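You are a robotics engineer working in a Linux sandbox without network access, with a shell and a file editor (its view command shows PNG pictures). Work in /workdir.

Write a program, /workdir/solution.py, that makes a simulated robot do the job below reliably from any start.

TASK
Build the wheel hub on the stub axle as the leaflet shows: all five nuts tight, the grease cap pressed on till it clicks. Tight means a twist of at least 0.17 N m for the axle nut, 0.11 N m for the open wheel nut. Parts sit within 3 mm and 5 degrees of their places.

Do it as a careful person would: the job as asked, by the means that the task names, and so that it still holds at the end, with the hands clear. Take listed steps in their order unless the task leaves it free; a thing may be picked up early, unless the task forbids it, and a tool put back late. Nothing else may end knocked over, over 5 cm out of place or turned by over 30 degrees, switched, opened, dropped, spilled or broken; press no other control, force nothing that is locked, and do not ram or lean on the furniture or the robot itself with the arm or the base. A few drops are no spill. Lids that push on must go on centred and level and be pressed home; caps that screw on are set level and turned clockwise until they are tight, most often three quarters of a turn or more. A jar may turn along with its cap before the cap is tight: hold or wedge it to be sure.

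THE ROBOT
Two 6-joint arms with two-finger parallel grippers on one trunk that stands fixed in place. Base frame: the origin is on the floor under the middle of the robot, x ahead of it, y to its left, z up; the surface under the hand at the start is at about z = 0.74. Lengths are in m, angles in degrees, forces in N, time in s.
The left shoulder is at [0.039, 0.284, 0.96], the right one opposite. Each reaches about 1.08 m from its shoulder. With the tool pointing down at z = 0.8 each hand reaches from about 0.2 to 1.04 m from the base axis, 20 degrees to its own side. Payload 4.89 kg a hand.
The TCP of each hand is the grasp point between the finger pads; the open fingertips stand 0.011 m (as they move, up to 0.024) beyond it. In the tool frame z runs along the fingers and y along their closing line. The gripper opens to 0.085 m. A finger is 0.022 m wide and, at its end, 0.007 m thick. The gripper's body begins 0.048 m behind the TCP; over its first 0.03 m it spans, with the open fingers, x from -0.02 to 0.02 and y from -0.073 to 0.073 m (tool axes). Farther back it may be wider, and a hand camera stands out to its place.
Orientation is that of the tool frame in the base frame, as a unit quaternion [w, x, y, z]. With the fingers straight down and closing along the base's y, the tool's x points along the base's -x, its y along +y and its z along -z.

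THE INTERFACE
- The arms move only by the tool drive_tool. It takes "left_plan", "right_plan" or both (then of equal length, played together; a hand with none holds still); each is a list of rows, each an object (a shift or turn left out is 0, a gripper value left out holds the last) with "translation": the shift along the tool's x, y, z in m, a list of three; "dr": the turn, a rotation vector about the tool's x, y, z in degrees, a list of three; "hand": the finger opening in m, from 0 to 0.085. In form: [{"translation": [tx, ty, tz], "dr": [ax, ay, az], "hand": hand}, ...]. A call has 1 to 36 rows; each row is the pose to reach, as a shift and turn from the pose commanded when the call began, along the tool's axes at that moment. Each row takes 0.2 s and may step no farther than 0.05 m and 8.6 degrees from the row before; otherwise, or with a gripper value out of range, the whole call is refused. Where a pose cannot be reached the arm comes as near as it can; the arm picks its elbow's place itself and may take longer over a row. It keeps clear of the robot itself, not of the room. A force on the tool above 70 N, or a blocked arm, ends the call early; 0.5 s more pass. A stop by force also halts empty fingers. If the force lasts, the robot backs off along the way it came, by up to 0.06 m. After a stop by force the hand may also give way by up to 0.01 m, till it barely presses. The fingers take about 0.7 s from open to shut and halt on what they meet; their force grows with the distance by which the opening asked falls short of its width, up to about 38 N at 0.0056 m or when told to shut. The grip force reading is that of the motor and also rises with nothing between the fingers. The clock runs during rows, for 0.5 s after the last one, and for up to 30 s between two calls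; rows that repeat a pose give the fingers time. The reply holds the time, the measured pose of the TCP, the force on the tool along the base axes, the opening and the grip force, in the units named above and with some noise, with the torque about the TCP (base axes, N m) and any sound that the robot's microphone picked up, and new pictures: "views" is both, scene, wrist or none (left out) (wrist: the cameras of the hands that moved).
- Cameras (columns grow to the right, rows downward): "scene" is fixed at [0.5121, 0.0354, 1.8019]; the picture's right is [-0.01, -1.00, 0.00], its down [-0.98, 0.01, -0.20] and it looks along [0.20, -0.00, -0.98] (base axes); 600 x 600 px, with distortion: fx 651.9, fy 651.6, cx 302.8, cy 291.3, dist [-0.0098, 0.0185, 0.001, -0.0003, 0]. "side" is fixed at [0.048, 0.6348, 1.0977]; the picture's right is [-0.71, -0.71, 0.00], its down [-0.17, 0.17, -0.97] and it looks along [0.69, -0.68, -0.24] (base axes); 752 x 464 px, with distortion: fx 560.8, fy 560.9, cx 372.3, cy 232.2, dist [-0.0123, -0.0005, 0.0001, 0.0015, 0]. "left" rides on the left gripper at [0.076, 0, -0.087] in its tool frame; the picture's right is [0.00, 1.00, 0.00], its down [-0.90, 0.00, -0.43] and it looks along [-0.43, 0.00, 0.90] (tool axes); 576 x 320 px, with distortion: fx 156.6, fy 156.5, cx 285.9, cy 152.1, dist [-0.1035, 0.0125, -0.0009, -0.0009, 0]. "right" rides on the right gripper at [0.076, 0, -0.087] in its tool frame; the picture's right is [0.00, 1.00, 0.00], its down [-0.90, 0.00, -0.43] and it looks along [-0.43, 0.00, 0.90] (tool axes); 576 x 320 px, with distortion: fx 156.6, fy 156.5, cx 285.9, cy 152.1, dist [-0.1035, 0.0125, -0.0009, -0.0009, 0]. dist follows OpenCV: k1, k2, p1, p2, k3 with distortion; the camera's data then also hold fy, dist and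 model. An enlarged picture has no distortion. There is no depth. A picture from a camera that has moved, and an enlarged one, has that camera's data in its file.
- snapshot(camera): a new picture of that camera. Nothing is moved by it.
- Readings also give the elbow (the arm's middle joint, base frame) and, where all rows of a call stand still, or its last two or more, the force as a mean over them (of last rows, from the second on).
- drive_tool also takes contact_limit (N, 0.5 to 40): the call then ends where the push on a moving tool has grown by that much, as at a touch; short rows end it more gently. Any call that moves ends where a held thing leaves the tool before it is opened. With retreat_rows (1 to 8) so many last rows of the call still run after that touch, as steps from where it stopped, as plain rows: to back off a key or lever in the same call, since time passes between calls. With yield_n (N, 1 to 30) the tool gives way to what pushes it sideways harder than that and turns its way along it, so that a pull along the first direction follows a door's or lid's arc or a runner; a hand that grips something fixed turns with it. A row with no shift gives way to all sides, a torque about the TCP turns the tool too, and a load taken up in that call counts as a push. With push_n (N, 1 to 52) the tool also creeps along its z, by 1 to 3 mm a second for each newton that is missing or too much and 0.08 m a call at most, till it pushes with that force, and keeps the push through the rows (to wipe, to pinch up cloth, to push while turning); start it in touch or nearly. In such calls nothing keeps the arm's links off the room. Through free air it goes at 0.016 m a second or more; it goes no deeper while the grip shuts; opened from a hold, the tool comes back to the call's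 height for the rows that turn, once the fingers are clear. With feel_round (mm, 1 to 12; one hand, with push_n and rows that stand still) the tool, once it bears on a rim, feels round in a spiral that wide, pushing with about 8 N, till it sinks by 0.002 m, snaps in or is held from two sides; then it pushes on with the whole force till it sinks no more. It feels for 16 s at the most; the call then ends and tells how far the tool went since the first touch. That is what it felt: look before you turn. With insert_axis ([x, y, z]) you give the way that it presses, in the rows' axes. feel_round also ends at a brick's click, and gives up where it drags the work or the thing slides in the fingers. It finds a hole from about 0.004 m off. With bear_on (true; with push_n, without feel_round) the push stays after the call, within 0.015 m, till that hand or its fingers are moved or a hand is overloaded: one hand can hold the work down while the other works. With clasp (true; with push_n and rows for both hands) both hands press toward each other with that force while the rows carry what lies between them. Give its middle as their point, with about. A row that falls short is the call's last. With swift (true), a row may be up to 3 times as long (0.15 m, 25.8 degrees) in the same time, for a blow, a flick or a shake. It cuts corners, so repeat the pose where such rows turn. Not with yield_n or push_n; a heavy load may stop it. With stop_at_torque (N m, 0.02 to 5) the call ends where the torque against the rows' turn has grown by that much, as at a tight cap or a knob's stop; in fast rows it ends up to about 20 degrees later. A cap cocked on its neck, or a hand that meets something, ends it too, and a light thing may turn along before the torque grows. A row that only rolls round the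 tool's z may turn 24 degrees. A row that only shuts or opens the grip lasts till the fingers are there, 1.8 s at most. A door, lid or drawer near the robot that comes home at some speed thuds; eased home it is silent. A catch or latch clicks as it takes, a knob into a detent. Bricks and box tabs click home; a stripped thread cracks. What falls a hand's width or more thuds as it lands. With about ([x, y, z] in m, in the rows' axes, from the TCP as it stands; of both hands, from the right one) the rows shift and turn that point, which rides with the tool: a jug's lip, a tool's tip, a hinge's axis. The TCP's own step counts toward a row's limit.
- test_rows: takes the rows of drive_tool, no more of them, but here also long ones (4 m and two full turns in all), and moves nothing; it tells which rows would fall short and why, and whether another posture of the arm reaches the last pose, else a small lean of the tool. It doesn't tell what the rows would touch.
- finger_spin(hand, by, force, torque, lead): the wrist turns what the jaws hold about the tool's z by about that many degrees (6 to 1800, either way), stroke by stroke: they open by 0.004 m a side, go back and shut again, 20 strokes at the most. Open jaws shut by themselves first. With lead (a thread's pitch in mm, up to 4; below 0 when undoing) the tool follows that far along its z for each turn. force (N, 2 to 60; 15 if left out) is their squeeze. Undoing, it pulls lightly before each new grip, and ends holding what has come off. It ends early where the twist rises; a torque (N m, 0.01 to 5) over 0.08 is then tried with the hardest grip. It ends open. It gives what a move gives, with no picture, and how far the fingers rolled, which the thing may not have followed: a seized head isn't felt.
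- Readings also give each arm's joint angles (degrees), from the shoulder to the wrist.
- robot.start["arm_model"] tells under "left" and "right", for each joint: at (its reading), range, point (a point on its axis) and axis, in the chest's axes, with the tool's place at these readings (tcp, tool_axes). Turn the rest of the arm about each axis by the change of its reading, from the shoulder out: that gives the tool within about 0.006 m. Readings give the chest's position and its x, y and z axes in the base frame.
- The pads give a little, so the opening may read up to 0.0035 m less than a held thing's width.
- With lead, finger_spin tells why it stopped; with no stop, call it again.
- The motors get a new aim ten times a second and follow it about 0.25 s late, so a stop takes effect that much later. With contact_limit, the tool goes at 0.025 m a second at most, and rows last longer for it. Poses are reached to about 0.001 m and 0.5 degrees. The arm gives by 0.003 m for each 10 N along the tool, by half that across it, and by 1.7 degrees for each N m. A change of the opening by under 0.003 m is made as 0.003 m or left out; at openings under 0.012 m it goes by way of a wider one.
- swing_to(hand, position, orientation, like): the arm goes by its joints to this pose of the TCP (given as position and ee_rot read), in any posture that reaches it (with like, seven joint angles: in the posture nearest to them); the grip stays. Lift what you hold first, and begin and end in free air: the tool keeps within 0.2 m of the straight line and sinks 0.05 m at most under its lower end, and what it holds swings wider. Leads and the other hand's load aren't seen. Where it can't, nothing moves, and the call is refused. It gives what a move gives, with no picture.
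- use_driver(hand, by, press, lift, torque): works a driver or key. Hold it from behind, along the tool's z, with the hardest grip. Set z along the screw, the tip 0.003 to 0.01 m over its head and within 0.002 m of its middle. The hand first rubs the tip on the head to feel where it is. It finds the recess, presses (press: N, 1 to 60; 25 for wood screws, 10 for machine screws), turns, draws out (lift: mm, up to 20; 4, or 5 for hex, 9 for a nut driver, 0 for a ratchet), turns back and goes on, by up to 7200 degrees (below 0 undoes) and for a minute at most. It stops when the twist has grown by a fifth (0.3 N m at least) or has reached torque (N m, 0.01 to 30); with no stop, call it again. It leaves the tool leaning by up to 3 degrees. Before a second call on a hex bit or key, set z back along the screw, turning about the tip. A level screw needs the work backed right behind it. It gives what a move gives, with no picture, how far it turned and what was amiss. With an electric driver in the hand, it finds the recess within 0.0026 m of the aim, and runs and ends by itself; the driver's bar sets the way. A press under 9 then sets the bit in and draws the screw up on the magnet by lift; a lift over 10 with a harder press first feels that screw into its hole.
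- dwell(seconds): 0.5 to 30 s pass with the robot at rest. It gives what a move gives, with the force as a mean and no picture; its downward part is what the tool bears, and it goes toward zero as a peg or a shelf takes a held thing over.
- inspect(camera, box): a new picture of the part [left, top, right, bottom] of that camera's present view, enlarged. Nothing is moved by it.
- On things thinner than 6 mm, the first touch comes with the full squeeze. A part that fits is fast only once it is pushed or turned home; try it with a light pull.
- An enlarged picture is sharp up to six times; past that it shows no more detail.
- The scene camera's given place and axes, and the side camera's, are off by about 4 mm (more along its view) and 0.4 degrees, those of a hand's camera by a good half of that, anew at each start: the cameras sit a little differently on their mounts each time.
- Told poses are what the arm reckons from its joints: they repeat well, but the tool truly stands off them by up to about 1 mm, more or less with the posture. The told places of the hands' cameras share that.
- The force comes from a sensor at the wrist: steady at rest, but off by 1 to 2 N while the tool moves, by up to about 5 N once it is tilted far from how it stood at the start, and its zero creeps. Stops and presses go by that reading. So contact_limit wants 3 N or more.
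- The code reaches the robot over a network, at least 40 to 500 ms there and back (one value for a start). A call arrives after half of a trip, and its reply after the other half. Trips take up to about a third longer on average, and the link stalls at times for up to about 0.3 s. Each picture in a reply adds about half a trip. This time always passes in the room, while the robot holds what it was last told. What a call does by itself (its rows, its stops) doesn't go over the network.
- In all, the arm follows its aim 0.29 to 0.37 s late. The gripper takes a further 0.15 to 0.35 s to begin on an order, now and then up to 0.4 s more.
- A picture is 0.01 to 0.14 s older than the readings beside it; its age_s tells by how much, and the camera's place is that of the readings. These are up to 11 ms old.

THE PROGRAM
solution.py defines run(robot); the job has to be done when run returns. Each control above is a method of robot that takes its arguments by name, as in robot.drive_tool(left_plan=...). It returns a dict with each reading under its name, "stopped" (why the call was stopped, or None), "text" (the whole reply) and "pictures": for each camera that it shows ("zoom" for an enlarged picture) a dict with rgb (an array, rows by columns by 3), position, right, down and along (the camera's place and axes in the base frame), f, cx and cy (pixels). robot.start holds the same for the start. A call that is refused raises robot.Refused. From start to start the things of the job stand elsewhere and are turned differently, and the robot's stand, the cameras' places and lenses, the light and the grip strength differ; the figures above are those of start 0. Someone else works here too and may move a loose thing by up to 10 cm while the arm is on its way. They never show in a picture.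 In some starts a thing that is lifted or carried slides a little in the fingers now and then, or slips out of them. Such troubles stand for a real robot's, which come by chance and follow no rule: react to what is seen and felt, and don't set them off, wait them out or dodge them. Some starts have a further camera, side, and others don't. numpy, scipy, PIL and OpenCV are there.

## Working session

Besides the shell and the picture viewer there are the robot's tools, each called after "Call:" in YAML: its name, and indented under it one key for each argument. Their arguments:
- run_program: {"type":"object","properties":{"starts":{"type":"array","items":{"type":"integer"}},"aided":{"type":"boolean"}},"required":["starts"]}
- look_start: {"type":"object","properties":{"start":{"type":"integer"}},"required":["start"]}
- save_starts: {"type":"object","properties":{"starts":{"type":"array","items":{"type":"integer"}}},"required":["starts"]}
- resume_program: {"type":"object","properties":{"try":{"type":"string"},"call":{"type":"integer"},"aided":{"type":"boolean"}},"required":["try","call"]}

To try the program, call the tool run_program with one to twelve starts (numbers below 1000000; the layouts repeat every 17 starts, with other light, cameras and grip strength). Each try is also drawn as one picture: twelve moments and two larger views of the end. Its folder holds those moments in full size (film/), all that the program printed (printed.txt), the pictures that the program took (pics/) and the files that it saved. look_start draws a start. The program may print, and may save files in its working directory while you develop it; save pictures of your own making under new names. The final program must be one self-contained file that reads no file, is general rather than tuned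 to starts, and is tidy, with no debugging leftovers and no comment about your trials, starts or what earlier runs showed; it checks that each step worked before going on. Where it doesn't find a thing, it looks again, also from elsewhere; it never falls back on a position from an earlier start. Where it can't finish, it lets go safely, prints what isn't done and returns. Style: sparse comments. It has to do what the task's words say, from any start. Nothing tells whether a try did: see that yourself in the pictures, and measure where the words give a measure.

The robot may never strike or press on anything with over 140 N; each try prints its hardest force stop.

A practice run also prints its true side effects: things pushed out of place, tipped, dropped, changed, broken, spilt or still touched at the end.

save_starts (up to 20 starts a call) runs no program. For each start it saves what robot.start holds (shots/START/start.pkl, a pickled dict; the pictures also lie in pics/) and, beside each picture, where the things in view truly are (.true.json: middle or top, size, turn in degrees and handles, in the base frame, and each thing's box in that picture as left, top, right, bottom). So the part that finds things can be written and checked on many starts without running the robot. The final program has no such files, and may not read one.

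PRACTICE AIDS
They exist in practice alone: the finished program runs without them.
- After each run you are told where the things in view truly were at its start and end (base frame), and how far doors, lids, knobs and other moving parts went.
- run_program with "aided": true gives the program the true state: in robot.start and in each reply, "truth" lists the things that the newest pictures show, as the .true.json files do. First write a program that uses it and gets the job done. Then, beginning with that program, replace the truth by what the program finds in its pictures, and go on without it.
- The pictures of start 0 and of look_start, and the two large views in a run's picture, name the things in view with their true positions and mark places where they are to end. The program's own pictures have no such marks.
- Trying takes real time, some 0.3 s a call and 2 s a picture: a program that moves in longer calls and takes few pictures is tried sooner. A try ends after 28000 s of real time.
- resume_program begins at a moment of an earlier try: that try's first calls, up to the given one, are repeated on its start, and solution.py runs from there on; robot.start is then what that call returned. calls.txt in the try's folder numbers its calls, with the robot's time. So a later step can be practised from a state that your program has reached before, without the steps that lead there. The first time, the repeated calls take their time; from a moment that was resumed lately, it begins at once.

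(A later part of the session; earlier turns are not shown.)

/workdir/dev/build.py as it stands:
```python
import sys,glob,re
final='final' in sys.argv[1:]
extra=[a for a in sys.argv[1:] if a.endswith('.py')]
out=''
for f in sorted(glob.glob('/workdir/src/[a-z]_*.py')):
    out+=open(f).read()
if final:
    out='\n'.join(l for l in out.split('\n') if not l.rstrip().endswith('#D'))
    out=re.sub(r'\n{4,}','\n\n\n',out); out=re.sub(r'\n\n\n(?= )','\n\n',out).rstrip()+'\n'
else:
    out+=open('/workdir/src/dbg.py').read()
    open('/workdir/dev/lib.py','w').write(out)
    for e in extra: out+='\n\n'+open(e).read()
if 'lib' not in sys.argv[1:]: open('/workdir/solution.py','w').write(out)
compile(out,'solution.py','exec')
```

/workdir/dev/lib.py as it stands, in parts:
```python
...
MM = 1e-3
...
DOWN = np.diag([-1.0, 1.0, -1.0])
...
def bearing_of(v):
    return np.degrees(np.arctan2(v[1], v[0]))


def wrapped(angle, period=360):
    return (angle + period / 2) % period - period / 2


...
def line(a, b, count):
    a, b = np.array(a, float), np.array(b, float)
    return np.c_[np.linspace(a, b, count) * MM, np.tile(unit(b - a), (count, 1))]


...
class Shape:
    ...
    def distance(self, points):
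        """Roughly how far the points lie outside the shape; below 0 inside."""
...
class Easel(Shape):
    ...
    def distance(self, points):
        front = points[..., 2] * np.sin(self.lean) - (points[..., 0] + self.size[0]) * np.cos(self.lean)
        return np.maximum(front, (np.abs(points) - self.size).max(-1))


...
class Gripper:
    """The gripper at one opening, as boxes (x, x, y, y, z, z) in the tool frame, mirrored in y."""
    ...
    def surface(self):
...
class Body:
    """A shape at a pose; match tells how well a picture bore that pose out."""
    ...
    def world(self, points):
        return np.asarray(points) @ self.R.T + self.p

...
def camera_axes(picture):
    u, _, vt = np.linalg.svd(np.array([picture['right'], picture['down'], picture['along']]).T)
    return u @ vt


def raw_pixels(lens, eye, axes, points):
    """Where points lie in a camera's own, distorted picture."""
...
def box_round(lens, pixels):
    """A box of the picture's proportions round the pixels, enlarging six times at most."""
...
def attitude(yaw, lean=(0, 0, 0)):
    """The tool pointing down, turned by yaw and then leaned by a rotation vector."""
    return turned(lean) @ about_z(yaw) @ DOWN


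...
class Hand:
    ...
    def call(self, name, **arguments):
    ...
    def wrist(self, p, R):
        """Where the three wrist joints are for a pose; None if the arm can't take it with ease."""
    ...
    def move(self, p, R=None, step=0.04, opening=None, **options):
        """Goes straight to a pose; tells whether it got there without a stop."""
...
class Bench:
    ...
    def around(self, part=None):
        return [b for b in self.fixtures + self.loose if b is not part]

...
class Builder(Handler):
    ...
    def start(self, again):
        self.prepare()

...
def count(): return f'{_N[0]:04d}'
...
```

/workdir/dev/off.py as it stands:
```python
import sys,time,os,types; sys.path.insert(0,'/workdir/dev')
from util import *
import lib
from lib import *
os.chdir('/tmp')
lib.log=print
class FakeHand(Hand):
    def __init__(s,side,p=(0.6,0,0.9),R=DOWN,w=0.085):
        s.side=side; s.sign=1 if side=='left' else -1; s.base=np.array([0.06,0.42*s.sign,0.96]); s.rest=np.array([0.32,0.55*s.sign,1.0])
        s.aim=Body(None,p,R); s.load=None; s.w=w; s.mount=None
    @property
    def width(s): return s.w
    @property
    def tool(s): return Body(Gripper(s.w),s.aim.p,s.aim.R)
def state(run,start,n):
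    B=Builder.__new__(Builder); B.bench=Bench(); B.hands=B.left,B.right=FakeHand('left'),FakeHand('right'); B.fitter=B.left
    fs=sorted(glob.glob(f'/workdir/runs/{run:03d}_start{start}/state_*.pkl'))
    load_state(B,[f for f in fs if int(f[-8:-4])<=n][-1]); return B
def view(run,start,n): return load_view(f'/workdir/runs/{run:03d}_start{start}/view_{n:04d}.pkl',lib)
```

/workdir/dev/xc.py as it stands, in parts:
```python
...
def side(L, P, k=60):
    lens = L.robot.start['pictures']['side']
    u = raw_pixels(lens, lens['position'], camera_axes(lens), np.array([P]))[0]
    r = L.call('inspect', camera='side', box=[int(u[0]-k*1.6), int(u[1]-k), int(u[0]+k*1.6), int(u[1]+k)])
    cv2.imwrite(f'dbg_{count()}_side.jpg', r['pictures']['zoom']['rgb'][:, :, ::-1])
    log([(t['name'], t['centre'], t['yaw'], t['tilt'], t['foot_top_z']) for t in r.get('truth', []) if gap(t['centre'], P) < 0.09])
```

```bash
cd /workdir && awk '/===== inner/{f=1} f' runs/042_start192/log.txt | head -90 | cut -c1-200
```

```text
    ===== inner bearing
    grip <tool [586.9 213.4 767.6] yaw 170.0 lean [ 0. -0.] m 0.00> room 16.2
[22] 44.9 L drive_ n5 h60  [586.9 214.1 888.2] yaw -10.1 [0.  0.1] F [-0.1 -0.5  0.1] T [ 0.06 -0.05 -0.01] w 60.5 g 0.0 
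[23] 49.2 L drive_ n17  {'contact_limit': 8} [587.2 213.5 809.3] yaw -10.1 [0.1 0.1] F [-0.6 -0.3  0.2] T [ 0.   -0.11  0.01] w 60.5 g 0.1 
    look <bearing [586.9 213.4 739.2] yaw -2.1 lean [-0.  0.] m 0.77> -> <bearing [587.7 213.9 739.2] yaw 0.0 lean [ 0. -0.] m 0.95> [0.95]
[25] 50.9 L drive_ n2 h60 {'contact_limit': 8} [588.1 213.7 809.4] yaw -10.1 [0.1 0.2] F [-0.3 -0.4  0. ] T [ 0.04 -0.07 -0.03] w 60.5 g 0.0 
[26] 53.7 L drive_ n10  {'contact_limit': 8} [588.1 213.3 767.4] yaw -10.1 [0.1 0.2] F [-0.3  0.   0.1] T [-0.02 -0.07  0.  ] w 60.5 g 0.1 
[27] 55.9 L drive_ n1 h0  [587.7 213.4 767.5] yaw -10.1 [ 0.2 -0.1] F [-0.2 -0.3  0.5] T [ 0.09 -0.06  0.  ] w 46.0 g 42.1 
[28] 57.0 L drive_ n1   [587.7 213.4 767.5] yaw -10.1 [ 0.2 -0.1] F [-0.1 -0.5  0.6] T [ 0.04 -0.06 -0.01] w 46.0 g 42.6 
[29] 59.9 L drive_ n10   [587.2 213.6 892.5] yaw -10.1 [ 0.2 -0.1] F [-0.3 -0.6 -0.8] T [ 0.05 -0.07 -0.01] w 46.0 g 42.5 
[30] 62.4 L drive_ n4 h54  [720.7 150.8 893.6] yaw -12.0 [ 0.1 -0.2] F [-0.5 -0.4 -0.1] T [ 0.04 -0.07 -0.02] w 54.0 g 0.0 heard: thud
    ##### DROP bearing [721. 151. 894.]
    SETBACK test drop bearing
[31] 64.7 L drive_ n1 h67  [720.8 149.8 892.7] yaw -12.0 [ 0.1 -0.2] F [-0.3 -0.2  0.1] T [ 0.03 -0.04 -0.01] w 67.3 g 0.1 
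[32] 68.8 L drive_ n16 h85  [319.4 548.3 997.4] yaw 0.3 [-0.3 -0.2] F [-0.2 -0.4  0.2] T [ 0.04 -0.04 -0.01] w 85.3 g 0.0 
    large <hub [800.7 365.4 741. ] yaw -10.3 lean [ 0. -0.] m 0.81> [0.81, 0.75, 0.43, 0.61]
    stock hub(801,365,739 0.81) washer(591,-139,739 1.00) grease cap(894,-195,739 0.93) peg(590,-137,739 0.88) wheel nut(723,-2,739 0.96) wheel nut(770,-300,739 0.95) wheel nut(927,-86,739 0.95) space
    ##### TRUTH bearing [[816, 14, 747], [606, 210, 747]] axle [721. 149. 739.]
[46] 96.5 L drive_ n16 h85  [719.1 148.4 902.7] yaw -12.1 [0.  0.2] F [-0.6 -0.6  0.1] T [ 0.07 -0.09 -0.01] w 85.3 g 0.0 
    spindle <bearing [719.6 151.3 777.6] yaw 44.9 lean [ 0.1 -0.8] m 0.29> off [-1.48  1.8  -1.59]
    spindle <bearing [720.3 151.6 777.3] yaw 45.8 lean [ 0.1 -5. ] m 0.34> off [-0.79  2.07 -1.85]
[48] 99.9 L drive_ n9 h85  [721.6 149.6 904.7] yaw 47.8 [-0.2  0.2] F [-0.1  0.   0.4] T [-0.03 -0.05  0.  ] w 85.3 g 0.0 
    spindle <bearing [722.  150.  779.4] yaw 44.9 lean [0.1 0.2] m 0.23> off [0.86 0.55 0.28]
    spindle <bearing [721.2 148.2 778. ] yaw 44.9 lean [ 3.9 -4. ] m 0.28> off [ 0.1  -1.34 -1.16]
    grip <tool [607.  209.  767.6] yaw 170.0 lean [ 0. -0.] m 0.00> room 16.2
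[50] 103.3 L drive_ n9 h60  [607.1 209.8 888.7] yaw -10.2 [-0.1  0. ] F [-0.1 -0.2  0. ] T [0.02 0.   0.03] w 60.0 g 0.1 
[51] 107.6 L drive_ n17  {'contact_limit': 8} [607.1 209.6 809.5] yaw -10.1 [-0.1  0. ] F [0.1 0.  0.4] T [-0.02 -0.01  0.03] w 60.0 g 0.0 
    look <bearing [607.  209.  739.2] yaw -2.4 lean [-0.  0.] m 0.79> -> <bearing [607.9 209.5 739.4] yaw 0.0 lean [ 0. -0.] m 0.98> [0.98]
[53] 109.3 L drive_ n2 h60 {'contact_limit': 8} [607.8 209.8 809.3] yaw -10.1 [-0.1  0. ] F [-0.2  0.3  0.3] T [-0.05 -0.04  0.01] w 60.0 g 0.1 
[54] 112.1 L drive_ n10  {'contact_limit': 8} [607.7 209.6 768.3] yaw -10.1 [-0.1  0. ] F [-0.2  0.   0.5] T [-0.01 -0.05  0.03] w 60.0 g 0.0 
[55] 114.4 L drive_ n1 h0  [607.7 209.7 768.5] yaw -10.1 [0.  0.1] F [-0.2 -0.1  0.6] T [ 0.03 -0.03  0.02] w 46.5 g 42.5 
[56] 115.5 L drive_ n1   [607.7 209.7 768.5] yaw -10.1 [0.  0.1] F [-0.3 -0.1  0.6] T [-0.01 -0.08  0.01] w 46.5 g 41.4 
[57] 118.3 L drive_ n10   [607.5 210.  893.3] yaw -10.1 [0.  0.1] F [-0.6 -0.3 -0.9] T [ 0.03 -0.12  0.  ] w 46.5 g 42.0 
[58] 120.2 L drive_ n5   [721.8 148.9 893.2] yaw -11.9 [0.1 0.2] F [-0.3  0.1  0. ] T [-0.02 -0.06  0.  ] w 30.0 g 1.8 stopped in row 5 (left hand): the held thing left the tool
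    SETBACK the bearing slipped out of the fingers
[59] 121.8 L drive_ n1 h43  [721.8 149.1 893.1] yaw -11.8 [0.1 0.1] F [-0.3  0.3  0.2] T [-0.07 -0.02  0.  ] w 42.8 g 0.0 heard: thud, thud
[60] 125.9 L drive_ n16 h85  [318.7 549.8 999.4] yaw -0.2 [-0.2 -0.1] F [-0.2 -0.3  0.6] T [ 0.04 -0.06 -0.01] w 85.3 g 0.1 
    large <hub [800.7 365.4 740.9] yaw -10.2 lean [ 0. -0.] m 0.81> [0.81, 0.73, 0.61, 0.37]
    stock hub(801,365,739 0.81) washer(591,-139,739 1.00) grease cap(894,-195,739 0.93) peg(590,-137,739 0.88) wheel nut(723,-2,739 0.96) wheel nut(927,-86,739 0.96) wheel nut(770,-300,739 0.95) space
    stock hub(801,365,739 0.81) washer(591,-139,739 1.00) grease cap(894,-195,739 0.93) peg(590,-137,739 0.88) wheel nut(723,-2,739 0.96) wheel nut(927,-86,739 0.96) wheel nut(770,-300,739 0.95) space
    ##### TRUTH bearing [[816, 14, 747], [-668, 579, 23]] axle [721. 149. 739.]
[74] 153.5 L drive_ n16 h85  [721.  149.6 904.3] yaw -11.8 [ 0.1 -0.1] F [-0.7  0.3  0. ] T [-0.07 -0.12  0.01] w 85.3 g 0.0 
    spindle <bearing [722.  151.3 776.6] yaw 45.0 lean [-0.1  0.8] m 0.27> off [ 0.87  1.83 -2.56]
    spindle <bearing [720.3 151.1 777.6] yaw 44.7 lean [-0.2 -4.9] m 0.30> off [-0.82  1.62 -1.54]
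[76] 156.8 L drive_ n9 h85  [720.9 149.6 904.5] yaw 48.2 [0.1 0. ] F [-0.6  0.3  0. ] T [-0.07 -0.08  0.01] w 85.3 g 0.0 
    spindle <bearing [721.7 150.  779.2] yaw 44.9 lean [0.  0.5] m 0.27> off [0.63 0.48 0.02]
    spindle <bearing [720.  149.1 777.3] yaw 44.8 lean [ 3.8 -3.9] m 0.28> off [-1.13 -0.44 -1.84]
    grip <tool [815.8  12.4 767.6] yaw 160.0 lean [ 0. -0.] m 0.00> room 16.2
[78] 160.3 L drive_ n10 h60  [815.3  13.  887.7] yaw -19.7 [0.  0.1] F [-0.7  0.   0.4] T [-0.03 -0.1   0.01] w 60.5 g 0.0 
[79] 164.6 L drive_ n17  {'contact_limit': 8} [816.3  13.2 809.7] yaw -20.2 [0.  0.1] F [-0.1 -0.6  0.5] T [ 0.04 -0.02  0.04] w 60.5 g 0.2 
    look <bearing [815.8  12.4 739.2] yaw 3.1 lean [0. 0.] m 0.79> -> <bearing [816.7  13.4 739.2] yaw 0.0 lean [-0. -0.] m 0.98> [0.98]
[81] 166.3 L drive_ n2 h60 {'contact_limit': 8} [817.4  13.4 809.2] yaw -20.2 [-0.1  0.1] F [-1.3  0.1  0.2] T [-0.04 -0.19  0.  ] w 60.5 g 0.0 
[82] 169.2 L drive_ n10  {'contact_limit': 8} [816.9  13.5 767.3] yaw -20.2 [0.  0.1] F [-0.9  0.2  0.3] T [-0.03 -0.13  0.01] w 60.5 g 0.0 
[83] 171.0 L drive_ n1 h0  [816.9  13.5 767.3] yaw -20.2 [-0.1  0.1] F [-0.7  0.1  0.3] T [-0.01 -0.12  0.01] w 0.0 g 34.7 
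[84] 172.0 L drive_ n1   [816.9  13.5 767.3] yaw -20.2 [0.  0.1] F [-0.7  0.2  0.3] T [-0.05 -0.09  0.02] w 0.0 g 35.1 
    SETBACK the fingers did not close squarely on the bearing
[85] 173.7 L drive_ n1 h30  [816.9  13.5 767.3] yaw -20.2 [-0.1  0.1] F [-0.7  0.1  0.3] T [-0.02 -0.13  0.01] w 30.0 g 0.2 
[86] 176.6 L drive_ n10   [816.8  13.6 888. ] yaw -20.2 [-0.1  0.1] F [-0.3  0.2  0. ] T [-0.08 -0.05 -0.01] w 30.0 g 0.1 
[87] 181.4 L drive_ n20 h85  [318.7 549.1 999. ] yaw 0.1 [-0.1 -0.1] F [-0.3  0.   0.5] T [-0.02 -0.05  0.01] w 84.8 g 0.0 
    large <hub [800.7 365.4 741. ] yaw -10.2 lean [ 0. -0.] m 0.80> [0.8, 0.74, 0.61, 0.8]
    stock hub(801,365,739 0.80) washer(591,-139,739 1.00) grease cap(894,-195,739 0.93) peg(590,-137,739 0.88) wheel nut(723,-2,739 0.96) wheel nut(927,-86,739 0.96) spacer(576,36,739 0.94) wheel nut(
    stock hub(801,365,739 0.80) washer(591,-139,739 1.00) grease cap(894,-195,739 0.93) peg(590,-137,739 0.88) wheel nut(723,-2,739 0.96) wheel nut(927,-86,739 0.96) spacer(576,36,739 0.94) wheel nut(
    ##### TRUTH bearing [[833, 80, 747], [-668, 579, 23]] axle [721. 149. 739.]
[101] 212.7 L drive_ n16 h85  [720.4 148.9 904.3] yaw -11.8 [ 0.3 -0. ] F [-0.9  0.2  0. ] T [-0.05 -0.12  0.01] w 84.8 g 0.0 
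    spindle <bearing [721.8 151.7 777.1] yaw 44.9 lean [-0.3  0.3] m 0.25> off [ 0.73  2.2  -2.07]
    spindle <bearing [720.3 151.6 777. ] yaw 45.2 lean [ 0.1 -5. ] m 0.30> off [-0.82  2.06 -2.15]
[103] 216.1 L drive_ n9 h85  [721.1 149.7 904.5] yaw 48.1 [ 0.  -0.1] F [-0.6  0.3 -0.2] T [-0.03 -0.08  0.  ] w 84.8 g 0.0 
    spindle <bearing [721.9 150.1 779.9] yaw 44.9 lean [0.2 0.1] m 0.29> off [0.8  0.57 0.76]
    spindle <bearing [721.3 148.2 777.5] yaw 44.5 lean [ 3.7 -4.2] m 0.31> off [ 0.17 -1.31 -1.66]
    grip <tool [833.1  78.5 767.6] yaw 130.0 lean [ 0. -0.] m 0.00> room 8.4
[105] 220.9 L drive_ n14 h60  [833.3  78.4 888.7] yaw -50.1 [-0.1 -0.2] F [-1.2  0.   0. ] T [-0.02 -0.15 -0.01] w 60.0 g 0.0 
[106] 225.2 L drive_ n17  {'contact_limit': 8} [833.   78.4 809.8] yaw -50.1 [-0.1 -0.2] F [-0.2  0.1  0.8] T [-0.05 -0.04  0.01] w 60.0 g 0.0 
    look <bearing [833.1  78.5 739.2] yaw 2.2 lean [0. 0.] m 0.82> -> <bearing [833.7  79.  739.3] yaw 0.0 lean [ 0. -0.] m 0.99> [0.99]
[108] 227.1 L drive_ n2 h60 {'contact_limit': 8} [833.7  78.8 809.6] yaw -50.1 [-0.2 -0.1] F [-0.8  0.1  0.4] T [-0.04 -0.09  0.  ] w 60.0 g 0.0 
[109] 229.9 L drive_ n10  {'contact_limit': 8} [833.8  78.9 767.8] yaw -50.1 [-0.2 -0.1] F [-0.5 -0.5  0.5] T [ 0.06 -0.08  0.01] w 60.0 g 0.1 
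[110] 232.4 L drive_ n1 h0  [833.7  79.  767.7] yaw -50.1 [-0.2 -0.2] F [-0.3 -0.1  0.6] T [-0.04 -0.07  0.01] w 46.0 g 42.9 
[111] 233.4 L drive_ n1   [833.7  79.  767.7] yaw -50.1 [-0.2 -0.2] F [-0.4 -0.1  0.8] T [-0.03  0.    0.02] w 46.0 g 42.8 
[112] 235.4 L drive_ n10   [833.8  78.9 851.5] yaw -50.1 [-0.2 -0.3] F [-0.7 -0.3  0.1] T [ 0.03 -0.1   0.02] w 20.8 g 1.8 stopped in row 7 (left hand): the held thing left the tool
    SETBACK the bearing slipped out of the fingers
[113] 237.0 L drive_ n1 h34  [833.7  78.9 851.2] yaw -50.1 [-0.1 -0.2] F [-0.8 -0.   0.2] T [-0.02 -0.12  0.01] w 34.0 g 0.0 
[114] 238.7 L drive_ n4   [833.5  78.8 888.9] yaw -50.1 [-0.1 -0.2] F [-0.5 -0.2 -0.2] T [ 0.01 -0.09  0.01] w 34.0 g 0.1 
[115] 243.3 L drive_ n19 h85  [319.2 549.3 999.6] yaw 0.1 [-0.2 -0.1] F [-0.5 -0.4  0.2] T [ 0.03 -0.09  0.  ] w 85.3 g 0.0 
    large <hub [800.7 365.4 740.9] yaw -10.3 lean [ 0. -0.] m 0.81> [0.81, 0.74, 0.61, 0.8]
    stock hub(801,365,739 0.81) washer(591,-139,739 1.00) grease cap(894,-195,739 0.93) peg(590,-137,739 0.88) spacer(576,36,739 0.95) wheel nut(723,-2,739 0.96) wheel nut(770,-300,739 0.96) wheel nut
    stock hub(801,365,739 0.81) washer(591,-139,739 1.00) grease cap(894,-195,739 0.93) peg(590,-137,739 0.88) spacer(576,36,739 0.95) wheel nut(723,-2,739 0.96) wheel nut(770,-300,739 0.96) wheel nut
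    ##### TRUTH bearing [[833, 80, 747], [-668, 579, 23]] axle [721. 149. 739.]
[129] 273.4 L drive_ n16 h85  [720.9 149.  904. ] yaw -11.8 [ 0.3 -0.1] F [-0.8  0.3  0.4] T [-0.07 -0.14  0.  ] w 85.3 g 0.2 
    spindle <bearing [719.4 151.4 776.9] yaw 44.9 lean [ 0.1 -1. ] m 0.26> off [-1.73  1.95 -2.32]
    spindle <bearing [720.3 151.4 776.9] yaw 45.4 lean [ 0.2 -5. ] m 0.31> off [-0.86  1.94 -2.26]
[131] 276.8 L drive_ n9 h85  [720.7 149.4 904.1] yaw 47.6 [0.3 0.1] F [-0.8 -0.1  0.7] T [-0.01 -0.11 -0.01] w 85.3 g 0.1 
```

```bash
cd /workdir && cat > /tmp/t6.py <<'EOF'
import sys,glob; sys.path.insert(0,'/workdir/dev')
from off import *
B=state(42,184,113); b=B.bench
print(b.axle)
R=attitude(-158.1,np.radians([6.6,-16.3,0]))
for z in (0.7843,0.7687):
  pose=Body(Gripper(0.0483),[0.8484,0.1707,z],R); print(pose, R[:,2])
  S=pose.shape.surface(); P=pose.world(S)
  for o in b.around():
    d=o.distance(P); k=d.argmin()
    if d[k]<0.03: print('  ',o.shape.name, round(d[k]*1000,1), (S[k]*1000).round(), (P[k]*1000).round())
  print('joints',B.left.wrist(pose.p,pose.R)*1000)
EOF
python3 /tmp/t6.py; ls runs/042_start184/ | grep -i "dbg_01[01]"; ls runs/042_start184/film | head -20
```

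```text
<stub axle [770.1 149.5 739.4] yaw -0.1 lean [0. 0.] m 0.00>
<tool [848.4 170.7 784.3] yaw 21.9 lean [  6.6 -16.3] m 0.00> [ 0.28  0.11 -0.95]
   stub axle 8.4 [-40. -11. -86.] [785. 157. 854.]
   plate 8.0 [-11. -31.  21.] [833. 198. 761.]
   bearing 27.6 [-18. -13. -43.] [816. 172. 820.]
   spacer 8.6 [  4. -24.  21.] [849. 196. 765.]
joints [[ 780.63  143.26 1014.99]
 [ 685.9   162.6   989.46]
 [ 711.3   287.03  989.46]]
<tool [848.4 170.7 768.7] yaw 21.9 lean [  6.6 -16.3] m 0.00> [ 0.28  0.11 -0.95]
   stub axle 5.9 [ -40.  -11. -100.] [781. 156. 852.]
   plate 2.6 [-11. -31.  21.] [833. 198. 745.]
   bearing 23.7 [-18. -13. -55.] [812. 170. 816.]
   spacer 6.0 [  4. -24.  21.] [849. 196. 750.]
joints [[780.63 143.26 999.39]
 [685.9  162.6  973.86]
 [711.3  287.03 973.86]]
dbg_0106_on.jpg
dbg_0108_on.jpg
dbg_0111_spacer.jpg
00_0s.png
01_52s.png
02_74s.png
03_96s.png
04_142s.png
05_182s.png
06_236s.png
07_323s.png
08_418s.png
09_557s.png
10_694s.png
11_803s.png
```

View /workdir/runs/042_start184/film.png

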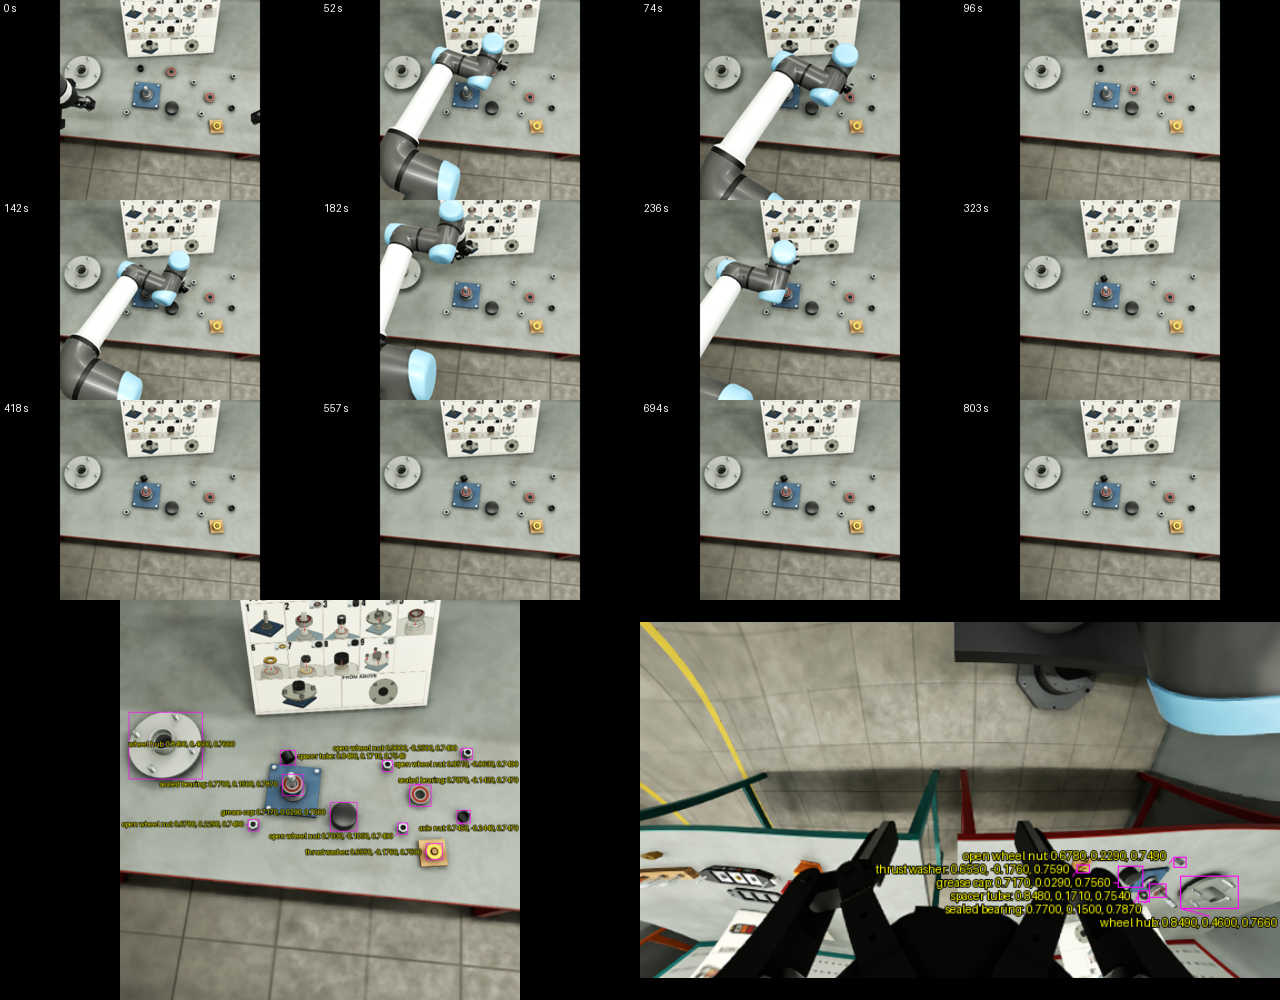

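```bash
cd /workdir && cat > /tmp/t7.py <<'EOF'
import sys,glob,json; sys.path.insert(0,'/workdir/dev')
from off import *
j=json.load(open('/workdir/start0/pics/000_side.json')); print(j.keys())
im=cv2.imread('/workdir/start0/pics/000_side.png'); k=3
im=cv2.resize(im,None,fx=k,fy=k,interpolation=cv2.INTER_CUBIC)
eye=np.array(j['position']); ax=camera_axes(j)
for p in ([0.5185,0.2129,1.1365],[0.6239,-0.2906,1.0458]):
    pose=Body(Gripper(0.085),p,DOWN)
    for box in pose.shape.boxes[3:]:
        x0,x1,y0,y1,z0,z1=box
        C=np.array([[x,y,z] for x in (x0,x1) for y in (-y1,y1) for z in (z0,z1)])
        px=raw_pixels(j,eye,ax,pose.world(C))*k
        for a in range(8):
            for b in range(a):
                if bin(a^b).count('1')==1: cv2.line(im,tuple(px[a].astype(int)),tuple(px[b].astype(int)),(0,0,255),1)
cv2.imwrite('/tmp/a.png',im[:900,600:1800])
EOF
python3 /tmp/t7.py
```

```text
dict_keys(['position', 'right', 'down', 'along', 'f', 'cx', 'cy', 'fy', 'dist', 'model', 'age_s'])
```

View /tmp/a.png

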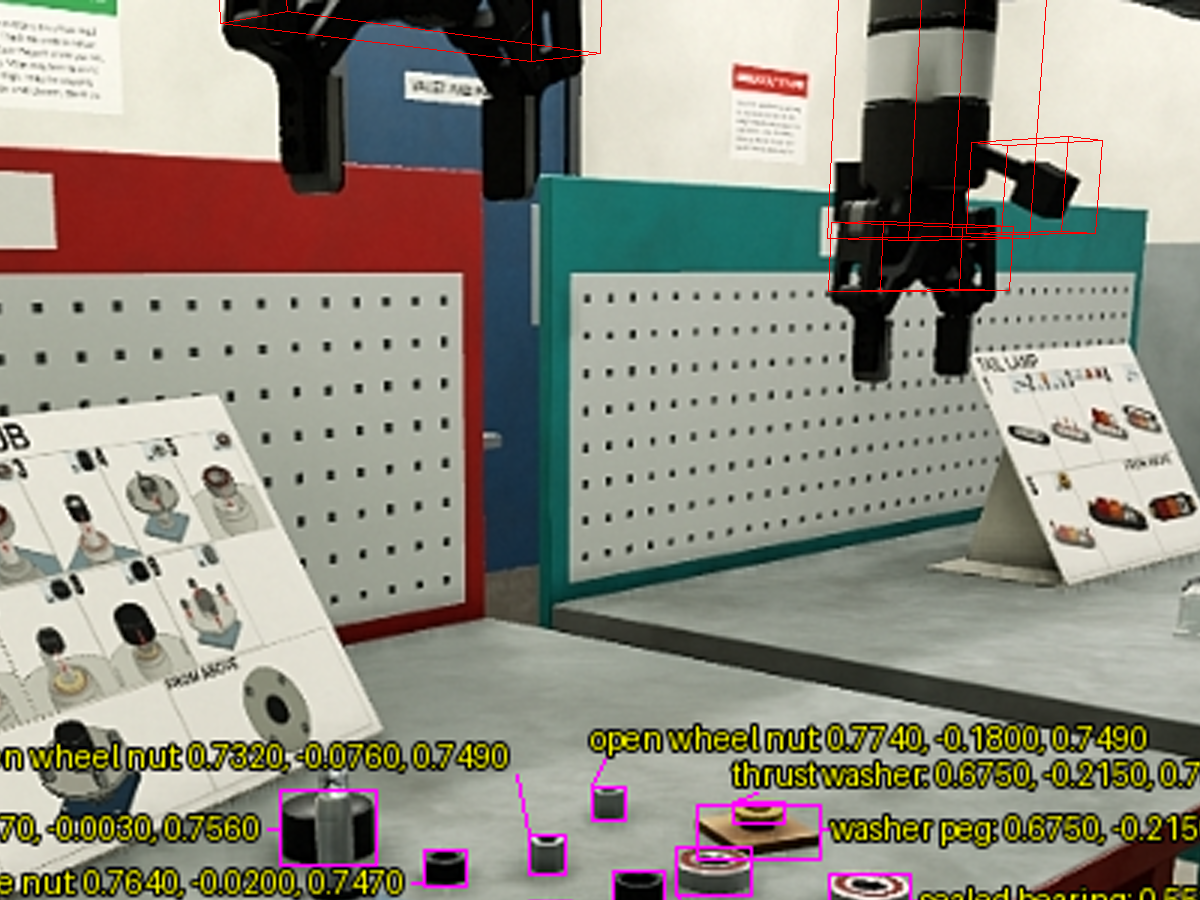

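```bash
cd /workdir && cat > dev/x_body.py <<'EOF'
def hook(B, steps):
    def look(again):
        h = B.hands[0]; side = h.robot.start['pictures']['side']
        p = np.array([0.5, 0.25, 1.0]); eye = np.array(side['position'])
        for n, turn in enumerate((90, 180, 135)):
            yaw = wrapped(bearing_of(p - eye) + turn - 90, 180) if n == 0 else wrapped(bearing_of(p - eye) + turn - 90 + 90)
            yaw = [bearing_of(p - eye) + 90, bearing_of(p - eye) + 180, bearing_of(p - eye)][n]
            h.move(p, attitude(yaw), opening=0.048)
            tool = h.tool
            pts = tool.world(np.array([[x, y, z] for x in (-.11, .11) for y in (-.08, .08) for z in (-.25, .03)]))
            box = box_round(side, raw_pixels(side, eye, camera_axes(side), pts))
            pic = h.call('inspect', camera='side', box=box)['pictures']['zoom']
            pickle.dump((pic, tool.p, tool.R), open(f'body{n}.pkl', 'wb'))
        h.move(p, attitude(0))
    return [('look', look)]
EOF
python3 dev/build.py dev/x_body.py
```

```text
(no output)
```

Call:
run_program:
  starts: [0]
  aided: true

```text
start 0: the program ran to its end; ended at 21 s after 10 calls; force stops 0; side effects: none; picture: runs/043_start0/film.png
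truly, at the start (base frame, m): sealed bearing middle [0.645, -0.131, 0.747], turned -77.0 degrees; sealed bearing middle [0.553, -0.16, 0.747], turned 85.0 degrees; spacer tube middle [0.641, -0.058, 0.751], turned 158.0 degrees; wheel hub middle [0.659, 0.341, 0.766], turned -17.0 degrees; thrust washer middle [0.675, -0.215, 0.759], turned -114.0 degrees; axle nut middle [0.764, -0.02, 0.747], turned -126.0 degrees; grease cap middle [0.857, -0.003, 0.756], turned 91.0 degrees; open wheel nut middle [0.732, -0.076, 0.749], turned 72.0 degrees; open wheel nut middle [0.793, 0.194, 0.749], turned -164.0 degrees; open wheel nut middle [0.651, 0.006, 0.749], turned -173.0 degrees; open wheel nut middle [0.774, -0.18, 0.749], turned 67.0 degrees; washer peg middle [0.675, -0.215, 0.751], turned -114.0 degrees
truly, at the end (base frame, m): sealed bearing middle [0.645, -0.131, 0.747], turned -77.0 degrees; sealed bearing middle [0.553, -0.16, 0.747], turned 85.0 degrees; spacer tube middle [0.641, -0.058, 0.751], turned 158.0 degrees; wheel hub middle [0.659, 0.341, 0.766], turned -17.0 degrees; thrust washer middle [0.675, -0.215, 0.759], turned -114.0 degrees; axle nut middle [0.764, -0.02, 0.747], turned -126.0 degrees; grease cap middle [0.857, -0.003, 0.756], turned 91.0 degrees; open wheel nut middle [0.732, -0.076, 0.749], turned 72.0 degrees; open wheel nut middle [0.793, 0.194, 0.749], turned -164.0 degrees; open wheel nut middle [0.651, 0.006, 0.749], turned -173.0 degrees; open wheel nut middle [0.774, -0.18, 0.749], turned 67.0 degrees
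```

```bash
cd /workdir && cat > /tmp/t8.py <<'EOF'
import sys,glob,json; sys.path.insert(0,'/workdir/dev')
from off import *
out=[]
for n in (0,2):
    pic,p,R=pickle.load(open(f'/workdir/runs/043_start0/body{n}.pkl','rb'))
    im=(255*(pic['rgb'][...,::-1]/255.)**0.5).astype(np.uint8).copy(); k=800/im.shape[0]
    im=cv2.resize(im,None,fx=k,fy=k,interpolation=cv2.INTER_CUBIC)
    eye=np.array(pic['position']); ax=camera_axes(pic); pose=Body(Gripper(0.048),p,R)
    def px(P):
        q=(pose.world(np.array(P)*MM)-eye)@ax; return tuple(((q[:2]/q[2]*pic['f']+(pic['cx'],pic['cy']))*k).astype(int))
    def pt(a,z): return (a,0,z) if n==0 else (-55,a,z)
    for a in range(-100,101,20):
        cv2.line(im,px(pt(a,-240)),px(pt(a,20)),(0,0,255) if a else (0,200,0),1); cv2.putText(im,str(a),px(pt(a-5,30)),0,0.4,(255,0,0))
    for z in range(-240,21,20):
        cv2.line(im,px(pt(-100,z)),px(pt(100,z)),(0,0,255),1); cv2.putText(im,str(z),px(pt(-100,z)),0,0.4,(255,0,0))
    out.append(im)
cv2.imwrite('/tmp/a.png',np.hstack([o[:799] for o in out]))
EOF
python3 /tmp/t8.py
```

```text
(no output)
```

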